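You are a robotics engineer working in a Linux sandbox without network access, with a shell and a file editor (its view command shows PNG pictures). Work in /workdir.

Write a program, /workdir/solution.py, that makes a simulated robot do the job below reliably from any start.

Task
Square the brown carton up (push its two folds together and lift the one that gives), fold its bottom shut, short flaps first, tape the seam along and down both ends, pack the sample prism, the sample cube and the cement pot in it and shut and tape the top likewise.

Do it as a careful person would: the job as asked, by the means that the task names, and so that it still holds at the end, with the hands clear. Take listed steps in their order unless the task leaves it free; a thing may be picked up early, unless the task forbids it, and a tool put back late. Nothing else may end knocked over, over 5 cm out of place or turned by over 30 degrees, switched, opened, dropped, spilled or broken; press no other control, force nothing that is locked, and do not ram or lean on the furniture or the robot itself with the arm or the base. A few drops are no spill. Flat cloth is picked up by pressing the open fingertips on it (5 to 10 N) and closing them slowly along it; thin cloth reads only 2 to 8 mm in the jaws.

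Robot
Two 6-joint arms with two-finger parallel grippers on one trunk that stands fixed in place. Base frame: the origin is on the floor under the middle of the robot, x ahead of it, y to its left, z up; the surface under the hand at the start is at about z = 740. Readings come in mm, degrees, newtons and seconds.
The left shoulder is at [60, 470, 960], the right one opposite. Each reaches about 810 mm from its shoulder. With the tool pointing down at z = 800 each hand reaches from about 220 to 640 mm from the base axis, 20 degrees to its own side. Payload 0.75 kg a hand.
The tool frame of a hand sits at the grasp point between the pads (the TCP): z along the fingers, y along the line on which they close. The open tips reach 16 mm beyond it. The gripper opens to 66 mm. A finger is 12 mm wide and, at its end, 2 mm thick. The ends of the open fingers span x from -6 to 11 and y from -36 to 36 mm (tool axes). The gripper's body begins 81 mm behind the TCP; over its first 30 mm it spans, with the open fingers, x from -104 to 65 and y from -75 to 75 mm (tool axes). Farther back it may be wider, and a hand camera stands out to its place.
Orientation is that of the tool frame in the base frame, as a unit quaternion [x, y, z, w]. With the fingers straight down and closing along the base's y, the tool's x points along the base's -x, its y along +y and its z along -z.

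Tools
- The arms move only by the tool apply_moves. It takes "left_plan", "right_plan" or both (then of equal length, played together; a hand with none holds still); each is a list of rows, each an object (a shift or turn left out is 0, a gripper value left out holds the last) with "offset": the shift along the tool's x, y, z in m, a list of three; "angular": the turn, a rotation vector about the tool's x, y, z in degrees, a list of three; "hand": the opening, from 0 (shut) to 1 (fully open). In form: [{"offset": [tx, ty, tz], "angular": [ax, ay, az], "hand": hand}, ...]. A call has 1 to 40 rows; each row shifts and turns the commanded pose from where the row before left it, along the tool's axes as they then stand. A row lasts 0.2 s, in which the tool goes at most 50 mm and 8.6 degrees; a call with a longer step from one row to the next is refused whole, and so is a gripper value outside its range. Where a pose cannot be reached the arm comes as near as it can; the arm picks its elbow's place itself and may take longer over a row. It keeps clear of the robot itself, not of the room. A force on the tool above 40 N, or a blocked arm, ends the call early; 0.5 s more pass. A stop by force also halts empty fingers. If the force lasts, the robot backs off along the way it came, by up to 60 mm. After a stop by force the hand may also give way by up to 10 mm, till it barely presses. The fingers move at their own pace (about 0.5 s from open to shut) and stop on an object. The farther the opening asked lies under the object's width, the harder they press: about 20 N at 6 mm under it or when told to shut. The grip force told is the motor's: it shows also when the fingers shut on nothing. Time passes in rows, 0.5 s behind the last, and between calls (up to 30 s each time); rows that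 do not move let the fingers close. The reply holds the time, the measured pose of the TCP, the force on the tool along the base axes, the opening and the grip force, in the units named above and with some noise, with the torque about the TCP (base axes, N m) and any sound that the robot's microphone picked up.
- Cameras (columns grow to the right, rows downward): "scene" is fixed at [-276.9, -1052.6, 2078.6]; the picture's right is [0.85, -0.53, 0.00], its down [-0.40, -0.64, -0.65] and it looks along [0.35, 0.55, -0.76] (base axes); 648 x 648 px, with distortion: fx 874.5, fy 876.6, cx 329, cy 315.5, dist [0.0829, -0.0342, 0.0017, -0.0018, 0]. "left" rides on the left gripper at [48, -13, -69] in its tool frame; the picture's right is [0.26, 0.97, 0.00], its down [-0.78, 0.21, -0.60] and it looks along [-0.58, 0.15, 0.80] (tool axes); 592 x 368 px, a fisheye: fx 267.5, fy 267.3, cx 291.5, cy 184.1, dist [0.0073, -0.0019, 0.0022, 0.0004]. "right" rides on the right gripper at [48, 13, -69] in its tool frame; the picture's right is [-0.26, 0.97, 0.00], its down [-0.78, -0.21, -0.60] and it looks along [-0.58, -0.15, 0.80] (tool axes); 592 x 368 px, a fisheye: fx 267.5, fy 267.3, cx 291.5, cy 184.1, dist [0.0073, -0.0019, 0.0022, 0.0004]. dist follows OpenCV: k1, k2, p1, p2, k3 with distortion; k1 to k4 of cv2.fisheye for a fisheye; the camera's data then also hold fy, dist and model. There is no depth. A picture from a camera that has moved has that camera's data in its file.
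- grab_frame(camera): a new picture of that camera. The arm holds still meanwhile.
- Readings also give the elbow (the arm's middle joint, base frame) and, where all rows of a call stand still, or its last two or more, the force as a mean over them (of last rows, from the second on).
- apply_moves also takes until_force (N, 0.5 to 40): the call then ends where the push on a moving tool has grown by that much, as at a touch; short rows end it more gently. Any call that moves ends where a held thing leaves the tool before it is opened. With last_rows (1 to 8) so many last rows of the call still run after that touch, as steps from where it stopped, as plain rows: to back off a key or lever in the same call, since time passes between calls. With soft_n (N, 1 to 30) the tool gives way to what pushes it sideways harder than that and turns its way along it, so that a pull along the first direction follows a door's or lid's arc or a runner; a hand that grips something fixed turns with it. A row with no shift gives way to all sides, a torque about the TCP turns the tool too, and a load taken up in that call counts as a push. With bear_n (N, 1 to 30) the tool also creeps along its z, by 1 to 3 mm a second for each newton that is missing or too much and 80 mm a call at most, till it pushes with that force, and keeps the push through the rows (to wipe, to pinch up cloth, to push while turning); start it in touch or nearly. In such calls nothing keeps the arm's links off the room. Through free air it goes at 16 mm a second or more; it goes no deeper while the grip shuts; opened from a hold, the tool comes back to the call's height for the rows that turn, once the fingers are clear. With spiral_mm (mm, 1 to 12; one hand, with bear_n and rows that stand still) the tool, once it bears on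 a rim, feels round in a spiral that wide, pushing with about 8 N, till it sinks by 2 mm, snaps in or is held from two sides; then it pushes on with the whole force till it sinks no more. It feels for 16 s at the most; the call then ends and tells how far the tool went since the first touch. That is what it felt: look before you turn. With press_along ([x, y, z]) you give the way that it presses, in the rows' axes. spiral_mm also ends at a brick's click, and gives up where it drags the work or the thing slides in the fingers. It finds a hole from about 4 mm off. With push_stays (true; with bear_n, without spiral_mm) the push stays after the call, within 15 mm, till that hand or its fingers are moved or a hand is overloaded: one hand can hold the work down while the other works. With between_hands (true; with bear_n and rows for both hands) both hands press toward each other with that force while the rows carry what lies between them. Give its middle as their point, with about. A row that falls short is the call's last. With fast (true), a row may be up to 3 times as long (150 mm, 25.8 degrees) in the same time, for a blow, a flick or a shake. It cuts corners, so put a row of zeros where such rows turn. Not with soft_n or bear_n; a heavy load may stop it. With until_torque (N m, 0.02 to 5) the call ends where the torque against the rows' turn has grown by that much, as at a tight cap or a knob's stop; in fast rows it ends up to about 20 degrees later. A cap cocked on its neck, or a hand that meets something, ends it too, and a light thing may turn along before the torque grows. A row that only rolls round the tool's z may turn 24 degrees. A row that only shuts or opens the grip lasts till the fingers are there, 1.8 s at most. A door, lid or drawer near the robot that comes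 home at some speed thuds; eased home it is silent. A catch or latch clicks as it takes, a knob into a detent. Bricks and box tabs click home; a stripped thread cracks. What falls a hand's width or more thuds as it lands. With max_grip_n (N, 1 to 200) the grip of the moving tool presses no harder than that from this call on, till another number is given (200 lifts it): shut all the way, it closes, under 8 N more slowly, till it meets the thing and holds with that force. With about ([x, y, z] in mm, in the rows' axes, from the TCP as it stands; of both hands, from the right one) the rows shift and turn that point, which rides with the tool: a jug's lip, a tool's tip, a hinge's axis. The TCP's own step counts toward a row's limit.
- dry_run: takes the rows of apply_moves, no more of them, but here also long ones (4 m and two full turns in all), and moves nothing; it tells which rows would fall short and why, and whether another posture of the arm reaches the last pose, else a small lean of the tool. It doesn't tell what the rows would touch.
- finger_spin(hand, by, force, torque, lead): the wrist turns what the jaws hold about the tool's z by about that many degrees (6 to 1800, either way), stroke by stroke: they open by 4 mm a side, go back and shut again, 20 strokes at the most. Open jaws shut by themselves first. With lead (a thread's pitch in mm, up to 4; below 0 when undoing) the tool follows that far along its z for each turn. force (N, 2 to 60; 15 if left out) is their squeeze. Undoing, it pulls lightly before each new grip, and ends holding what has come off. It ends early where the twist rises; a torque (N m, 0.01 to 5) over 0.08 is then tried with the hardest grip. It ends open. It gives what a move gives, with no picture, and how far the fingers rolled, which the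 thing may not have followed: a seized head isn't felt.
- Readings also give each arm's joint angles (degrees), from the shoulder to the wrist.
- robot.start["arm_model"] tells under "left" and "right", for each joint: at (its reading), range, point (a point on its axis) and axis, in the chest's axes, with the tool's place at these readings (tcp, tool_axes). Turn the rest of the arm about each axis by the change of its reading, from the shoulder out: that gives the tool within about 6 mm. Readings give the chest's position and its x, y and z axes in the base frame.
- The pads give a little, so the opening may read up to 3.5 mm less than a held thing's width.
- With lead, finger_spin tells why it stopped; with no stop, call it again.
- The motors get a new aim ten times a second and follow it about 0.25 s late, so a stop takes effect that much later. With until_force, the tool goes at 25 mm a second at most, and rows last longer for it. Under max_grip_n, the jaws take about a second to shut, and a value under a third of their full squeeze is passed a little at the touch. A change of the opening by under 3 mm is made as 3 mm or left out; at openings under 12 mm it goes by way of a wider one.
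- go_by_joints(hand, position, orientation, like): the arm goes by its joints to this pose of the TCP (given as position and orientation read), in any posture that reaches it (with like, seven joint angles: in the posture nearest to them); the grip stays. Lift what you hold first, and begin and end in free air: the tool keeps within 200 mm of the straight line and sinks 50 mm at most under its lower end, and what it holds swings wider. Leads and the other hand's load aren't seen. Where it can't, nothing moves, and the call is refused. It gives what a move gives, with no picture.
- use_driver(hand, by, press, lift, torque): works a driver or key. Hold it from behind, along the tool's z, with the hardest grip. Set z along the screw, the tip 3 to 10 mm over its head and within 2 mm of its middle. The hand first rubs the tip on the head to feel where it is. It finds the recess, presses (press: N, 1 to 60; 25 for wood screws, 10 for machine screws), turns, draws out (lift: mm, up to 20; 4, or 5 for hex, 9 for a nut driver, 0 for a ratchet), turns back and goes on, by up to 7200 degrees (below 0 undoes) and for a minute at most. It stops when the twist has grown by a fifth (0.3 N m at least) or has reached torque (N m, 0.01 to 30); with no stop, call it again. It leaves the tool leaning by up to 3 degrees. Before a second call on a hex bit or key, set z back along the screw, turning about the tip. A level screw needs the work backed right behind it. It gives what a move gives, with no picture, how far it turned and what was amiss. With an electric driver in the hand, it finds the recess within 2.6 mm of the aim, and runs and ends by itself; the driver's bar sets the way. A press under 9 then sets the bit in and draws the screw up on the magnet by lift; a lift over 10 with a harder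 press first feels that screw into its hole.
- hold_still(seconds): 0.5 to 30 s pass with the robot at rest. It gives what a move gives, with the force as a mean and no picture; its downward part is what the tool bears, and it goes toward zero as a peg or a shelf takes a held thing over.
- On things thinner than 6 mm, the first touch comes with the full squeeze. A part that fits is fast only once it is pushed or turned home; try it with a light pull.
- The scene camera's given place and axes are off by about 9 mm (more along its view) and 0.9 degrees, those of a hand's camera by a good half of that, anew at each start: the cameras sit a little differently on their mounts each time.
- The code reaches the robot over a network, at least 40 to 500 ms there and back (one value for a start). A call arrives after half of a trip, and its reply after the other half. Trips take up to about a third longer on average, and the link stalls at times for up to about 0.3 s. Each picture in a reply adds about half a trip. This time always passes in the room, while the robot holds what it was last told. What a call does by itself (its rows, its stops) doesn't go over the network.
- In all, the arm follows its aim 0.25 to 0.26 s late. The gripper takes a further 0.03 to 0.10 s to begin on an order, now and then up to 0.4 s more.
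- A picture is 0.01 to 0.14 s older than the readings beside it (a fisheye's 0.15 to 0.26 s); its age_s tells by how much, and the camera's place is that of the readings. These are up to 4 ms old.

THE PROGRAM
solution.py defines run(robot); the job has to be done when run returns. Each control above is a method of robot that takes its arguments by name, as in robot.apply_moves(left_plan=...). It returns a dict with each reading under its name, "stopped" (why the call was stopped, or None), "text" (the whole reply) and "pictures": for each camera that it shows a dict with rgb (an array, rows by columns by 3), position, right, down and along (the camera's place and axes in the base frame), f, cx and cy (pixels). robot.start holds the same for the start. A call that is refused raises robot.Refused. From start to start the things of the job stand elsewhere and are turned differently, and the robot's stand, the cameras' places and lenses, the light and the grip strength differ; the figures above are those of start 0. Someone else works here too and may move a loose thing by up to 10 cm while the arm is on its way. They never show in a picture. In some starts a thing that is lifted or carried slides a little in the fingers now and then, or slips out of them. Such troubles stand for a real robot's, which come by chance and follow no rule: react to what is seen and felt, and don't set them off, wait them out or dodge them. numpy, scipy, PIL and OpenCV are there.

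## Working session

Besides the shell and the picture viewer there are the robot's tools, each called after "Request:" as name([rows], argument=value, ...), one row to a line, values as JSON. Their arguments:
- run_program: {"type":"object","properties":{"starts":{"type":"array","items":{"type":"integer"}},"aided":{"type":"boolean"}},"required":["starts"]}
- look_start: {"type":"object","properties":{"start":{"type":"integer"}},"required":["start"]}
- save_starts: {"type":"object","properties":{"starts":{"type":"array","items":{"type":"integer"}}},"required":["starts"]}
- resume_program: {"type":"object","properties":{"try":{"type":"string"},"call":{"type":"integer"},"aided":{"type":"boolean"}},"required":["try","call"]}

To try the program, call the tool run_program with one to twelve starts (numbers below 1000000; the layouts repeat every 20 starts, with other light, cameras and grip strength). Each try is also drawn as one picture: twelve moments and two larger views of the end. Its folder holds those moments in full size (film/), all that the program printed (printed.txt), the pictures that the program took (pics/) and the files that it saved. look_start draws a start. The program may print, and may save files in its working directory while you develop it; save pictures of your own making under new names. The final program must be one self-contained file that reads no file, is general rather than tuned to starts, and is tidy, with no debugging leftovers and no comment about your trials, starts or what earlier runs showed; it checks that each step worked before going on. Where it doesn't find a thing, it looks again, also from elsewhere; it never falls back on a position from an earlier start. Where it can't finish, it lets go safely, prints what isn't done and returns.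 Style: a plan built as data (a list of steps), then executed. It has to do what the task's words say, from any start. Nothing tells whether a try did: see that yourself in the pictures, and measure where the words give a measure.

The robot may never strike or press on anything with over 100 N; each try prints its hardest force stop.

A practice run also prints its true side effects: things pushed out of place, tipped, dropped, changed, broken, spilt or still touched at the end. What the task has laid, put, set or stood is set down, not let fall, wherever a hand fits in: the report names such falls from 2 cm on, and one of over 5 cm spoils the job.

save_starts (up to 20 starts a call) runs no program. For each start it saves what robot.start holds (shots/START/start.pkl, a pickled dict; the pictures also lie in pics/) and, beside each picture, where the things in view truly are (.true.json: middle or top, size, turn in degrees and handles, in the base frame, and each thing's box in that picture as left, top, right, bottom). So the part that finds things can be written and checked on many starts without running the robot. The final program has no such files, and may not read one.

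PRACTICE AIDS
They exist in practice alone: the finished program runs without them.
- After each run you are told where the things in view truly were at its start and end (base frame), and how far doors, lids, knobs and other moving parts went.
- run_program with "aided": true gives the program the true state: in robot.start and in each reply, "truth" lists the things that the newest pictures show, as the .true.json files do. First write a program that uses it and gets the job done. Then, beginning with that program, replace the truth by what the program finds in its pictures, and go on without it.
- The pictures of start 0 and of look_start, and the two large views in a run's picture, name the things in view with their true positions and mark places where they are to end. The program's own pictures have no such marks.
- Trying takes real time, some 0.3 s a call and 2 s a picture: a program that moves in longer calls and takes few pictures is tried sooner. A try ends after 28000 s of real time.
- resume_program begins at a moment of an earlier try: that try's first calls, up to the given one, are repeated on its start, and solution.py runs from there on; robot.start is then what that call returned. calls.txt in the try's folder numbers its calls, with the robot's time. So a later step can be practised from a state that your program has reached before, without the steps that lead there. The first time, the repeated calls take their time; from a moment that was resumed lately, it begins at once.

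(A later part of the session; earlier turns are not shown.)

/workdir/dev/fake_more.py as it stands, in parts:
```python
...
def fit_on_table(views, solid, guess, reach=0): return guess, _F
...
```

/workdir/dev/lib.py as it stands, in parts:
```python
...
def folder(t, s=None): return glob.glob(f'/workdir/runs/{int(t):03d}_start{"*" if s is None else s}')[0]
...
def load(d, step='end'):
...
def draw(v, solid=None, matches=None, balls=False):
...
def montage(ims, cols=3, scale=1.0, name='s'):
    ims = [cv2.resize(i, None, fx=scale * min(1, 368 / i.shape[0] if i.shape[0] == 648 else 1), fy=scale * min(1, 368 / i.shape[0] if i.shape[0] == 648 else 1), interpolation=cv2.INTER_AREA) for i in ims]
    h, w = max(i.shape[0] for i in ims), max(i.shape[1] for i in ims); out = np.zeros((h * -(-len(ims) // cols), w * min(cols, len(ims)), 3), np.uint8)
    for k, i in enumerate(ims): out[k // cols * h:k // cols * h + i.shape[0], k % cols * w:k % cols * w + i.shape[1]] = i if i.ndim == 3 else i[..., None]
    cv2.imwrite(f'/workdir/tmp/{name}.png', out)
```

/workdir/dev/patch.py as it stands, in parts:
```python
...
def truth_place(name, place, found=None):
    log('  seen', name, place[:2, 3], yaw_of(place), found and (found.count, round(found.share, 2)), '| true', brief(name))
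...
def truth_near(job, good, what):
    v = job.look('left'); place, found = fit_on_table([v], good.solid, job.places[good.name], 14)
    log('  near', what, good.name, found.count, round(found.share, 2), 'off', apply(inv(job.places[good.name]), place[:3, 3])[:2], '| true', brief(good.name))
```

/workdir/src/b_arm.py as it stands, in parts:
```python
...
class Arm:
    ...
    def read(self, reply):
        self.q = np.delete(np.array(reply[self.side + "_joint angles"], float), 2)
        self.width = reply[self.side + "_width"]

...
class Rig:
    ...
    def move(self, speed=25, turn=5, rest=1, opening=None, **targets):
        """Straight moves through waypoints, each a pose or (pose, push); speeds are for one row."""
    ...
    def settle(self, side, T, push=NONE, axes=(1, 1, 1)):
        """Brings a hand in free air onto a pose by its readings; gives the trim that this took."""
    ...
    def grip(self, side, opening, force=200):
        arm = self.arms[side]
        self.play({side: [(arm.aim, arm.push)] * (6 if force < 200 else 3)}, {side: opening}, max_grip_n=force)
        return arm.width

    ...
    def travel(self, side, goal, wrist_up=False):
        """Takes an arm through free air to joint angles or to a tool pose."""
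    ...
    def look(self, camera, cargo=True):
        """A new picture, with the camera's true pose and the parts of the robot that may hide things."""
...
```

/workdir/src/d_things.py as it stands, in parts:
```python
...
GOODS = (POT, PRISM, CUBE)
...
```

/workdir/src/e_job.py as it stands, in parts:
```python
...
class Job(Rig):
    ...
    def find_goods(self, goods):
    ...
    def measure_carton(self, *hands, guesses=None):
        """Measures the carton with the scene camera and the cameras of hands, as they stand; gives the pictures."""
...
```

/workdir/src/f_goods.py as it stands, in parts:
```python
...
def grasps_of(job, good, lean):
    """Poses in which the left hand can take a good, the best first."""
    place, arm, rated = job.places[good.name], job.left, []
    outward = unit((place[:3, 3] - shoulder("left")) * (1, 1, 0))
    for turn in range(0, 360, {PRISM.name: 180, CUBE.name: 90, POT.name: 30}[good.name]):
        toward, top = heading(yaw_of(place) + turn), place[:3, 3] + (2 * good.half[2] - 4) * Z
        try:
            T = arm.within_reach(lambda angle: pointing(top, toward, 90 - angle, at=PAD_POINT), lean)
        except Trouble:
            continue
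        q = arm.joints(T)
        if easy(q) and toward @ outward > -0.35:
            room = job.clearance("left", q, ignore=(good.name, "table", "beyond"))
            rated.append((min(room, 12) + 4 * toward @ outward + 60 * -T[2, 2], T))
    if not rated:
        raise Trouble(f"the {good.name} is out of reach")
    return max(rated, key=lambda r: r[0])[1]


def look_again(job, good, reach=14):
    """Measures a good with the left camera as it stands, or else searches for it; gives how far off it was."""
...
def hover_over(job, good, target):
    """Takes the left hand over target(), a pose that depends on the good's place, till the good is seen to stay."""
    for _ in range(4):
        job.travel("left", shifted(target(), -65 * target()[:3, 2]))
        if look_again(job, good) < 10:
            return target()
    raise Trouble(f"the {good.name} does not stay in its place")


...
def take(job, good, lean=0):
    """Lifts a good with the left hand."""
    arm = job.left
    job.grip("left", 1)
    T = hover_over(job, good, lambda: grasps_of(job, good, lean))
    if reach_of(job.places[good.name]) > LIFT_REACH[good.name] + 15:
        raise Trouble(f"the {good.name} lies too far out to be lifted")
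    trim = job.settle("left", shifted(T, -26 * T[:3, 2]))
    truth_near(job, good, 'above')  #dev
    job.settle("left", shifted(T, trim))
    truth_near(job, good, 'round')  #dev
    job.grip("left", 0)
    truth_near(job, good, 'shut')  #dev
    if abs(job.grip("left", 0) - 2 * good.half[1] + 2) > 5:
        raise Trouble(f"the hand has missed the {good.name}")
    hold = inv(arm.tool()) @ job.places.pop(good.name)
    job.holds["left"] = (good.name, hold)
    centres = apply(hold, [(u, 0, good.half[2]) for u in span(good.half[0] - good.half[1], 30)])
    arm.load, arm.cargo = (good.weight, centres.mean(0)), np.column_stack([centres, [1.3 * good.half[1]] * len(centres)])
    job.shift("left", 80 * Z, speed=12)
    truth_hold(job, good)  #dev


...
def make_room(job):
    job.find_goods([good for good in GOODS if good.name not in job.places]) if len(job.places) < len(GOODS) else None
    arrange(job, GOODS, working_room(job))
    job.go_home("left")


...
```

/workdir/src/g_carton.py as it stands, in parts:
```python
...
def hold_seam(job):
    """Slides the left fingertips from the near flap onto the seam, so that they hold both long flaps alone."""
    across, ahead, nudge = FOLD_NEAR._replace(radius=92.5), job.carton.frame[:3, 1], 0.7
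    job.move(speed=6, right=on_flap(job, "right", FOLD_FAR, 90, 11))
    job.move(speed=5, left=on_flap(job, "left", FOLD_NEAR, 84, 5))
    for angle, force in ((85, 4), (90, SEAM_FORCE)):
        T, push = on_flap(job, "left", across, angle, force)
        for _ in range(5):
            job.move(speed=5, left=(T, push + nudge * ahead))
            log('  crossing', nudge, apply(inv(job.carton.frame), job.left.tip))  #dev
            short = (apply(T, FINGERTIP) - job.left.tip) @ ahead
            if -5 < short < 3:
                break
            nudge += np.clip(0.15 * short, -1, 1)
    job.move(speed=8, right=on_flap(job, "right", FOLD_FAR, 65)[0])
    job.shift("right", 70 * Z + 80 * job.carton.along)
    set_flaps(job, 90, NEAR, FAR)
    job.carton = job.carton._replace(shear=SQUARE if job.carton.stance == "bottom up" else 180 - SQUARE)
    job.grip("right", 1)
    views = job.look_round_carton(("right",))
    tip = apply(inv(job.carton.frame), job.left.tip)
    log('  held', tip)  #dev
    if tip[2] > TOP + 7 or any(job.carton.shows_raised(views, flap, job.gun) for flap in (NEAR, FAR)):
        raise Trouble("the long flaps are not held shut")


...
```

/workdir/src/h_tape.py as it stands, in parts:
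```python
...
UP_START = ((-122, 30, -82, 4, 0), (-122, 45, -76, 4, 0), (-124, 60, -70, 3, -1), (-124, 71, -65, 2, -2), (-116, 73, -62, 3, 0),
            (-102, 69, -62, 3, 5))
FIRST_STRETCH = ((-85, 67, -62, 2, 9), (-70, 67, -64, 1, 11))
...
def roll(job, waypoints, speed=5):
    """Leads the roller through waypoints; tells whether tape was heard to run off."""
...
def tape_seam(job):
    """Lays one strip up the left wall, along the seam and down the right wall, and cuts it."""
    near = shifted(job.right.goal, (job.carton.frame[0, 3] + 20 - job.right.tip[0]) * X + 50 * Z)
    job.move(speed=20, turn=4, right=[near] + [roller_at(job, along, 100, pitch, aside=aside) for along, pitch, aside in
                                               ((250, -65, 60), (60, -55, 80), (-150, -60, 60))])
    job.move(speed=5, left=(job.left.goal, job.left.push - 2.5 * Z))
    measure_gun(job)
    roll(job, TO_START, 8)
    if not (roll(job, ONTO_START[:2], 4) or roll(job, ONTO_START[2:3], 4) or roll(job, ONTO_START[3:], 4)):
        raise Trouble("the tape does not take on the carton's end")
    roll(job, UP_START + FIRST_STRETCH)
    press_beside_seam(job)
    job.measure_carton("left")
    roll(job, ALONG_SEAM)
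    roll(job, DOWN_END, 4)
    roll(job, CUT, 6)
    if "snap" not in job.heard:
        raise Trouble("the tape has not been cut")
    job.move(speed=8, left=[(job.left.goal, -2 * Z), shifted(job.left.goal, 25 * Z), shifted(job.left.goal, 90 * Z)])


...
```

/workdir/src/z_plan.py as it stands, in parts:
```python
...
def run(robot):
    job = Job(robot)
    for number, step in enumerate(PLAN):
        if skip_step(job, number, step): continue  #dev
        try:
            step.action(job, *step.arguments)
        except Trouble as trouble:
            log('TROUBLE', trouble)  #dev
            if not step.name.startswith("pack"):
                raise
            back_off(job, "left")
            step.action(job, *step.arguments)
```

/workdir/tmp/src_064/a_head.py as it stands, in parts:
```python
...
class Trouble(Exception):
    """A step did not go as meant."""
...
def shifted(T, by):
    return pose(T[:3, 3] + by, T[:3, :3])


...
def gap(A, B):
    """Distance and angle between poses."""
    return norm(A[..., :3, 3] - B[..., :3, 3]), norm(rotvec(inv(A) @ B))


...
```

Request:
resume_program(try="075_start11", call=538, aided=true)

```text
start 11: the program ran to its end; ended at 1465 s after 416 calls; force stops 0; side effects: none; picture: runs/078_start11/film.png
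truly, at the start (base frame, mm): brown carton middle [428.0, -152.0, 742.0], turned -99.0 degrees; sample prism middle [659.0, 99.0, 760.0], turned 51.0 degrees; brown carton inside top [379.0, -144.0, 828.0], turned -99.0 degrees; sample cube middle [403.0, 93.0, 765.0], turned 10.0 degrees; cement pot middle [538.0, 189.0, 763.0], turned 44.0 degrees; brown carton left bottom flap middle [340.0, -102.0, 749.0], turned to 0.0 degrees (shut 90.0, open 0.0); brown carton front bottom flap middle [330.0, -136.0, 742.0], turned to 0.0 degrees (shut 90.0, open 0.0); brown carton back bottom flap middle [304.0, -304.0, 752.0], turned to 0.0 degrees (shut 90.0, open 0.0); brown carton left wall middle [434.0, -117.0, 749.0], turned to 2.0 degrees (shut 90.0, open 0.0); brown carton back wall middle [402.0, -320.0, 752.0], turned to 178.0 degrees (shut 90.0, open 0.0); brown carton left top flap middle [527.0, -132.0, 749.0], turned to 0.0 degrees (shut 90.0, open 0.0); brown carton front top flap middle [526.0, -167.0, 742.0], turned to 0.0 degrees (shut 90.0, open 0.0); brown carton back top flap middle [500.0, -335.0, 752.0], turned to 0.0 degrees (shut 90.0, open 0.0)
truly, at the end (base frame, mm): brown carton middle [404.0, -87.0, 797.0], turned -93.0 degrees; blue tape gun middle [435.0, -582.0, 769.0], turned 10.0 degrees; brown carton right top flap middle [312.0, -165.0, 849.0], turned to 90.0 degrees (shut 90.0, open 0.0)
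truly, parts that move: brown carton left bottom flap turns from 90 (shut) to 0 (open) degrees: 0 at the start, 0 to 159.1 on the way, 89.8 at the end; brown carton front bottom flap turns from 90 (shut) to 0 (open) degrees: 0 at the start, -2 to 90.3 on the way, 90 at the end; brown carton back bottom flap turns from 90 (shut) to 0 (open) degrees: 0 at the start, -2.3 to 90.3 on the way, 90 at the end; brown carton left wall turns from 90 (shut) to 0 (open) degrees: 2 at the start, 2 to 135 on the way, 87.7 at the end; brown carton back wall turns from 90 (shut) to 0 (open) degrees: 178 at the start, 45 to 178 on the way, 92.3 at the end; brown carton left top flap turns from 90 (shut) to 0 (open) degrees: 0 at the start, 0 to 114.4 on the way, 90 at the end; brown carton front top flap turns from 90 (shut) to 0 (open) degrees: 0 at the start, -1.4 to 90.9 on the way, 90.1 at the end; brown carton back top flap turns from 90 (shut) to 0 (open) degrees: 0 at the start, -0.9 to 90.3 on the way, 90.3 at the end
```

```bash
cd /workdir; W=190 dev/l 78 11 | grep -v "hold \|fold \|roll \|raised\|candidate" | tail -70
```

```text
[538] ===== pack prism clock 0 cpu 0
[545] seen sample prism [486.19 203.84] 50.81 (43, 0.84) | true [482, 209, 760] yaw 51 tilt 0
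[545] TROUBLE the left arm cannot reach [486. 204. 820.]
[551] seen sample prism [487.04 204.9 ] 50.86 (47, 0.92) | true [482, 209, 760] yaw 51 tilt 0
[555] near above sample prism 38 0.73 off [-0.63 -0.09] | true [482, 209, 760] yaw 51 tilt 0
[561] near round sample prism 32 0.63 off [-0.75 -0.14] | true [482, 209, 760] yaw 51 tilt 0
[564] near shut sample prism 24 0.71 off [-0.63 -1.57] | true [483, 208, 760] yaw 51 tilt 0
[566] held sample prism [488.39 204.22 840.07] width 39.8 | true [485, 208, 840] yaw 52 tilt 0
[571] carton upright [338.73 -76.42] -88.41 shear 92 [ 3 1 -1 0] (18, 'l', 113, 0.75) front wall [425. -71. 798.] | true [423, -71, 797] yaw -89 87.9 -1 0 1 0
[571] carton upright [338.73 -76.41] -88.41 shear 92 [ 3 1 -1 0] (130, 'l', 113, 0.75) front wall [425. -71. 798.] | true [423, -71, 797] yaw -89 87.9 -1 0 1 0
[585] seen sample prism [382.43 -47.19] 91.59 None | true [386, -44, 767] yaw 94 tilt 0
[585] shown 49 1 0.03 0
[585] ===== pack cube clock 916 cpu 2
[590] seen sample cube [540.63 120.83] 54.03 (35, 0.62) | true [537, 126, 765] yaw 55 tilt 0
[595] near above sample cube 27 0.48 off [-0.56 -0.91] | true [537, 126, 765] yaw 55 tilt 0
[598] near round sample cube 34 0.64 off [-0.16 -0.25] | true [537, 126, 765] yaw 55 tilt 0
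[601] near shut sample cube 30 0.62 off [0.92 0.03] | true [537, 126, 765] yaw 55 tilt 0
[603] held sample cube [540.42 121.6 841.87] width 49.7 | true [537, 126, 842] yaw 55 tilt 0
[608] carton upright [335.14 -78.82] -87.87 shear 92 [ 1 1 -1 0] (18, 'l', 105, 0.91) front wall [422. -73. 798.] | true [420, -69, 797] yaw -88 87.9 -1 0 1 0
[621] seen sample cube [329.82 -97.03] 2.07 None | true [328, -94, 771] yaw 4 tilt 5
[621] shown 49 1 0.03 0
[621] ===== pack pot clock 973 cpu 4
[627] seen cement pot [614.52 267.9 ] -29.53 (28, 1) | true [609, 274, 763] yaw 37 tilt 0
[633] near above cement pot 0 0 off [ -5.28 -19.08] | true [526, 280, 763] yaw 37 tilt 0
[639] near round cement pot 0 0 off [ 3.54 18.1 ] | true [526, 280, 763] yaw 37 tilt 0
[642] near shut cement pot 0 0 off [ -5.28 -19.08] | true [526, 280, 763] yaw 37 tilt 0
[643] TROUBLE the hand has missed the cement pot
[649] seen cement pot [600.52 253.9 ] -39.53 (0, 0) | true [526, 280, 763] yaw 37 tilt 0
[667] seen cement pot [531.02 274.74] -1.51 None | true [526, 280, 763] yaw 37 tilt 0
[670] seen cement pot [531.37 274.4 ] -6.86 (26, 0.93) | true [526, 280, 763] yaw 37 tilt 0
[675] near above cement pot 18 0.64 off [-0.22 -0.11] | true [526, 280, 763] yaw 37 tilt 0
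[681] near round cement pot 8 0.3 off [-0.06 0.87] | true [526, 280, 763] yaw 37 tilt 0
[684] near shut cement pot 0 0 off [-0.94 -2.87] | true [525, 277, 763] yaw 38 tilt 0
[686] held cement pot [530.75 274.9 841.69] width 49.7 | true [524, 277, 842] yaw 38 tilt 0
[691] carton upright [334.78 -79.19] -87.9 shear 92 [ 2 2 -1 -1] (18, 'l', 138, 0.97) front wall [421. -73. 798.] | true [420, -69, 797] yaw -88 87.9 -1 0 1 0
[703] seen cement pot [329.17 -35.37] -57.87 None | true [324, -33, 770] yaw -13 tilt 0
[703] shown 49 1 0.29 0.24
[703] ===== shut top clock 1085 cpu 9
[717] carton upright [333.61 -77.55] -88.47 shear 92 [ 2 1 -1 -1] (18, 'lr', 143, 0.83) front wall [420. -72. 798.] | true [420, -69, 797] yaw -88 87.9 -1 0 1 0
[740] carton upright [334.05 -78.09] -87.67 shear 92 [ 0 90 -1 90] (18, 'r', 136, 0.84) front wall [421. -72. 798.] | true [420, -69, 797] yaw -88 87.9 -1 89 1 105
[761] carton upright [333.64 -76.46] -88.22 shear 92 [ 1 90 90 90] (18, 'l', 159, 0.99) front wall [420. -71. 798.] | true [420, -69, 797] yaw -88 87.9 90 90 0 90
[777] crossing 0.7 [13.24 -1.04 63.82]
[778] crossing 1.63 [ 9.51 10.29 64.95]
[779] crossing 0.86 [ 9.1 11.23 63.29]
[780] crossing -0.05 [ 9.61 11.58 64. ]
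[781] crossing -1.01 [ 9.15 11.48 63.38]
[782] crossing -1.96 [ 8.31 11.31 56.89]
[783] crossing -2.78 [ 8.41 11.51 57.49]
[784] crossing -3.64 [ 8.37 11.31 57.29]
[785] crossing -4.47 [ 8.77 10.84 57.57]
[786] crossing -5.22 [ 8.35 10.93 57.15]
[793] carton upright [333.9 -78.57] -88.37 shear 92 [90 90 90 90] (18, 'r', 180, 0.99) front wall [420. -73. 798.] | true [420, -69, 797] yaw -88 87.9 90 90 87 90
[793] held [ 6.36 10.99 58.02]
[793] ===== take gun again clock 1210 cpu 12
[799] seen blue tape gun [ 435.63 -585.22] 9.32 (288, 0.88) | true [435, -581, 769] yaw 10 tilt 0
[808] gun width 22
[814] ===== tape top clock 1248 cpu 14
[865] carton upright [318.28 -86.95] -92.61 shear 92 [90 90 90 90] (18, 'l', 92, 0.97) front wall [405. -88. 798.] | true [404, -87, 797] yaw -93 87.9 90 90 90 90
[914] ! {'heard': 'snap, rip'}
[917] ! {'heard': 'snap, rip'}
[920] ! {'heard': 'snap'}
[932] ===== gun back again clock 1420 cpu 26
[943] seen blue tape gun [ 434.86 -585.8 ] 9.39 (316, 0.84) | true [435, -582, 769] yaw 10 tilt 0
[943] ===== check top clock 1447 cpu 27
[952] carton upright [318.25 -89.38] -93.22 shear 92 [90 90 90 90] (18, 'lr', 187, 0.86) front wall [405. -91. 798.] | true [404, -87, 797] yaw -93 87.7 90 90 90 90
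[952] tape -1 wall -2/14 -2/14 -2/14 -2/14 -2/13 0/13 -2/14 2/14 0/14 4/14 -2/14 -2/14 -2/14 -2/14 -2/16 -2/15 0/16 0/15 top -46/1 14/2 10/4 8/5 6/6 6/6
[952] tape 1 wall 2/20 2/20 2/20 0/20 2/20 2/20 2/20 2/20 2/20 2/20 2/19 2/19 2/19 2/19 2/19 2/19 2/19 2/18 top 2/16 2/17 2/19 2/20 2/20 2/20
[952] ===== hands clear clock 1459 cpu 28
[954] end clock 1464 cpu 28
```

View /workdir/runs/078_start11/film.png

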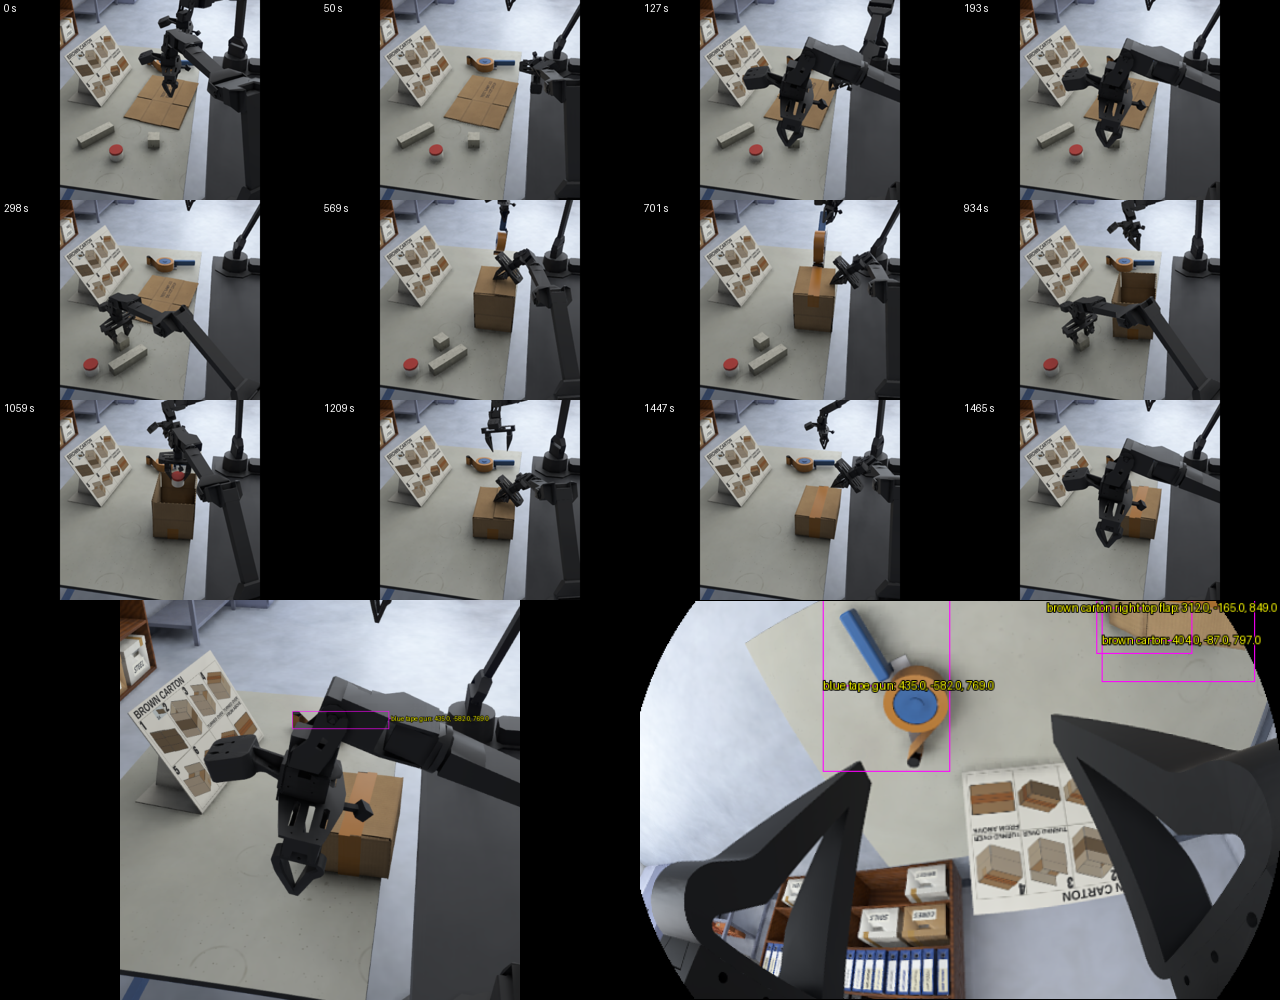

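```bash
cd /workdir; cat > /tmp/v.py <<'EOF'
exec(open('/workdir/dev/lib.py').read())
job, views = load(folder(78, 11))
vs = [v for v in views if v.step == 'check top' and v.camera != 'scene']
montage([draw(v) for v in vs], 2)
EOF
python3 /tmp/v.py; W=150 dev/l 78 11 "tape top" | grep "roll" | cut -c1-140 | head -34
```

```text
[822] roll (-156, 70, -68, 0, 0) at [-153. -1. 71.] pitch -68 true [-158. -2. 75.] [] [420, -69, 797] yaw -88 90 87
[825] roll (-156, 40, -78, 0, 0) at [-154. -1. 40.] pitch -76 true [-159. -2. 43.] [] [420, -69, 797] yaw -88 90 87
[828] roll (-156, 15, -86, 0, 0) at [-158. 2. 19.] pitch -77 true [-161. -1. 22.] [] [420, -69, 797] yaw -88 90 87
[831] roll (-136, 15, -86, 0, 0) at [-135. 0. 12.] pitch -80 true [-141. -2. 16.] [] [420, -69, 797] yaw -88 90 87
[834] roll (-120, 15, -86, 5, 0) at [-136. -1. 10.] pitch -77 true [-139. -6. 13.] [] [420, -69, 797] yaw -88 90 87
[837] roll (-112, 15, -86, 9, 0) at [-124. -6. 12.] pitch -77 true [-128. -10. 14.] ['rip'] [404, -87, 797] yaw -93 90 87
[840] roll (-122, 30, -82, 4, 0) at [-126. -2. 26.] pitch -76 true [-128. -5. 28.] ['rip'] [404, -87, 797] yaw -93 90 87
[843] roll (-122, 45, -76, 4, 0) at [-126. -4. 41.] pitch -76 true [-129. -9. 42.] ['rip'] [404, -87, 797] yaw -93 90 87
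[846] roll (-124, 60, -70, 3, -1) at [-120. 6. 60.] pitch -70 true [-121. 2. 61.] ['rip'] [404, -87, 797] yaw -93 90 87
[849] roll (-124, 71, -65, 2, -2) at [-102. 6. 71.] pitch -70 true [-103. 4. 72.] ['rip'] [404, -87, 797] yaw -93 90 87
[852] roll (-116, 73, -62, 3, 0) at [-109. 6. 69.] pitch -63 true [-112. 3. 69.] ['rip'] [404, -87, 797] yaw -93 90 87
[855] roll (-102, 69, -62, 3, 5) at [-98. 6. 68.] pitch -62 true [-101. 2. 68.] ['rip'] [404, -87, 797] yaw -93 90 89
[858] roll (-85, 67, -62, 2, 9) at [-91. 3. 67.] pitch -60 true [-94. -1. 68.] ['rip'] [404, -87, 797] yaw -93 90 90
[861] roll (-70, 67, -64, 1, 11) at [-80. -2. 68.] pitch -60 true [-80. -2. 68.] ['rip'] [404, -87, 797] yaw -93 90 90
[868] roll (-40, 66, -62, 0, 11) at [-43. -2. 68.] pitch -62 true [-42. -2. 68.] ['rip'] [404, -87, 797] yaw -93 90 90
[871] roll (0, 66, -60, 0, 10) at [-7. -1. 67.] pitch -59 true [-8. -1. 68.] ['rip'] [404, -87, 797] yaw -93 90 90
[874] roll (40, 66, -58, 0, 9) at [34. -2. 68.] pitch -57 true [35. -1. 68.] ['rip'] [404, -87, 797] yaw -93 90 90
[877] roll (75, 67, -52, 0, 7) at [71. -1. 69.] pitch -51 true [73. 0. 67.] ['rip'] [404, -87, 797] yaw -93 90 90
[880] roll (100, 70, -45, 0, 4) at [101. -1. 69.] pitch -45 true [102. 0. 68.] ['rip'] [404, -87, 797] yaw -93 90 90
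[883] roll (112, 70, -38, 0, 4) at [113. 0. 70.] pitch -38 true [115. -1. 67.] ['rip'] [404, -87, 797] yaw -93 90 90
[886] roll (124, 69, -35, 0, 3) at [158. -1. 38.] pitch -46 true [153. -1. 39.] ['rip'] [404, -87, 797] yaw -93 90 90
[889] roll (132, 67, -35, 0, 2) at [135. -0. 62.] pitch -36 true [132. -0. 62.] ['rip'] [404, -87, 797] yaw -93 90 90
[892] roll (139, 62, -35, 0, 1) at [140. 1. 59.] pitch -36 true [136. -0. 60.] ['rip'] [404, -87, 797] yaw -93 90 90
[895] roll (141, 54, -35, 0, 0) at [142. 1. 53.] pitch -35 true [139. 2. 53.] ['rip'] [404, -87, 797] yaw -93 90 90
[898] roll (137, 52, -35, -3, 0) at [140. 3. 48.] pitch -36 true [136. 2. 48.] ['rip'] [404, -87, 797] yaw -93 90 90
[901] roll (133, 52, -35, -5, 0) at [140. 3. 45.] pitch -38 true [136. 4. 44.] ['rip'] [404, -87, 797] yaw -93 90 90
[904] roll (131, 52, -35, -6, 0) at [140. 4. 44.] pitch -37 true [137. 6. 43.] ['rip'] [404, -87, 797] yaw -93 90 90
[907] roll (131, 44, -35, -6, 0) at [140. 8. 37.] pitch -37 true [137. 11. 37.] ['rip'] [404, -87, 797] yaw -93 90 90
[910] roll (131, 32, -35, -6, 0) at [140. 9. 26.] pitch -37 true [137. 11. 25.] ['rip'] [404, -87, 797] yaw -93 90 90
[913] roll (131, 18, -35, -6, 0) at [140. 9. 11.] pitch -37 true [136. 11. 12.] ['rip'] [404, -87, 797] yaw -93 90 90
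[916] roll (131, 4, -35, -6, 0) at [141. 11. -3.] pitch -37 true [135. 14. -2.] ['snap', 'rip'] [404, -87, 797] yaw -93 90 90
[919] roll (134, 4, -42, -3, 0) at [140. 9. -1.] pitch -43 true [137. 10. -1.] ['snap', 'rip'] [404, -87, 797] yaw -93 90 90
[922] roll (134, 4, -50, -3, 0) at [143. 10. 0.] pitch -52 true [138. 13. 1.] ['snap', 'snap'] [404, -87, 797] yaw -93 90 90
[925] roll (134, 4, -57, -3, 0) at [145. 14. 3.] pitch -59 true [142. 14. 2.] ['snap', 'snap'] [404, -86, 797] yaw -93 90 90
```

View /workdir/tmp/s.png

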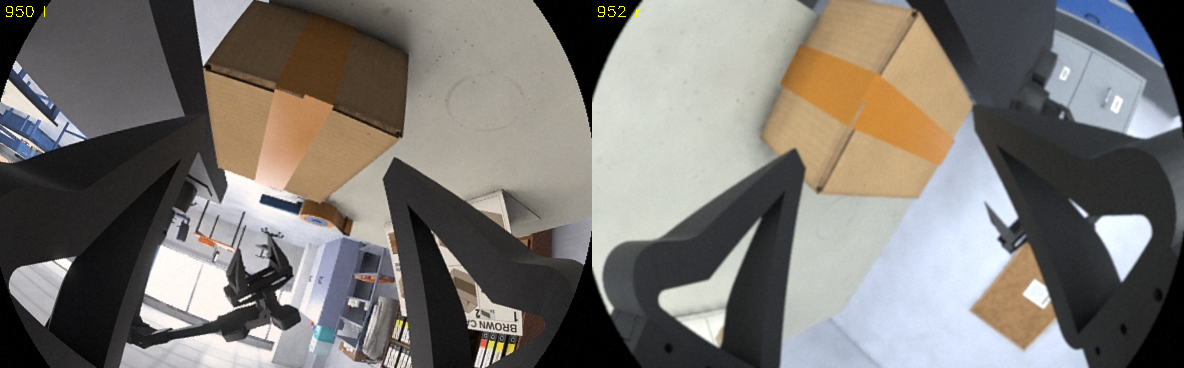

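```bash
cd /workdir; cat > /tmp/e.py <<'EOF'
import sys; sys.path.insert(0, 'dev'); from sub import sub
sub('src/f_goods.py', '''    truth_near(job, good, 'above')  #dev
    job.settle("left", shifted(T, trim))
    truth_near(job, good, 'round')  #dev
    job.grip("left", 0)
    truth_near(job, good, 'shut')  #dev
''', '''    place, found = fit_on_table([job.look("left")], good.solid, job.places[good.name], 14)
    truth_place(good.name, place, found)  #dev
    if found.share < 0.25 or gap(place, job.places[good.name])[0] > 8:
        raise Trouble(f"the {good.name} is no longer under the hand")
    job.settle("left", shifted(T, trim))
    job.grip("left", 0)
''')
sub('src/f_goods.py', '''rated.append((min(room, 12) + 4 * toward @ outward + 60 * -T[2, 2], T))''',
 '''rated.append((min(room, 12) + 4 * toward @ outward - 60 * T[2, 2] - 0.008 * gap(T, arm.goal)[1], T))''')
sub('src/f_goods.py', '''        job.travel("left", shifted(target(), -65 * target()[:3, 2]))
        if look_again(job, good) < 10:
            return target()''', '''        job.travel("left", shifted(target(), -65 * target()[:3, 2]))
        if look_again(job, good) < 10 and gap(target(), job.left.goal)[1] < 35:
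            return target()''')
sub('src/f_goods.py', '''    job.find_goods([good for good in GOODS if good.name not in job.places]) if len(job.places) < len(GOODS) else None
''', '')
sub('src/g_carton.py', '''            if -5 < short < 3:
                break
            nudge += np.clip(0.15 * short, -1, 1)''', '''            if short < 3:
                break
            nudge += min(0.15 * short, 1)
        nudge = min(nudge, 0.7) + np.clip(0.15 * short, -1.2, 0)
    job.move(speed=5, left=(T, push))''')
sub('src/z_plan.py', '''            if not step.name.startswith("pack"):''', '''            if not step.name.startswith(("pack", "make")) or job.holds:''')
sub('src/h_tape.py', '''    roll(job, UP_START + FIRST_STRETCH)
''', '''    job.measure_carton("left")
    roll(job, UP_START + FIRST_STRETCH)
''')
EOF
python3 /tmp/e.py; sed -i '/^def truth_near/,$d' dev/patch.py; dev/build
```

```text
(no output)
```

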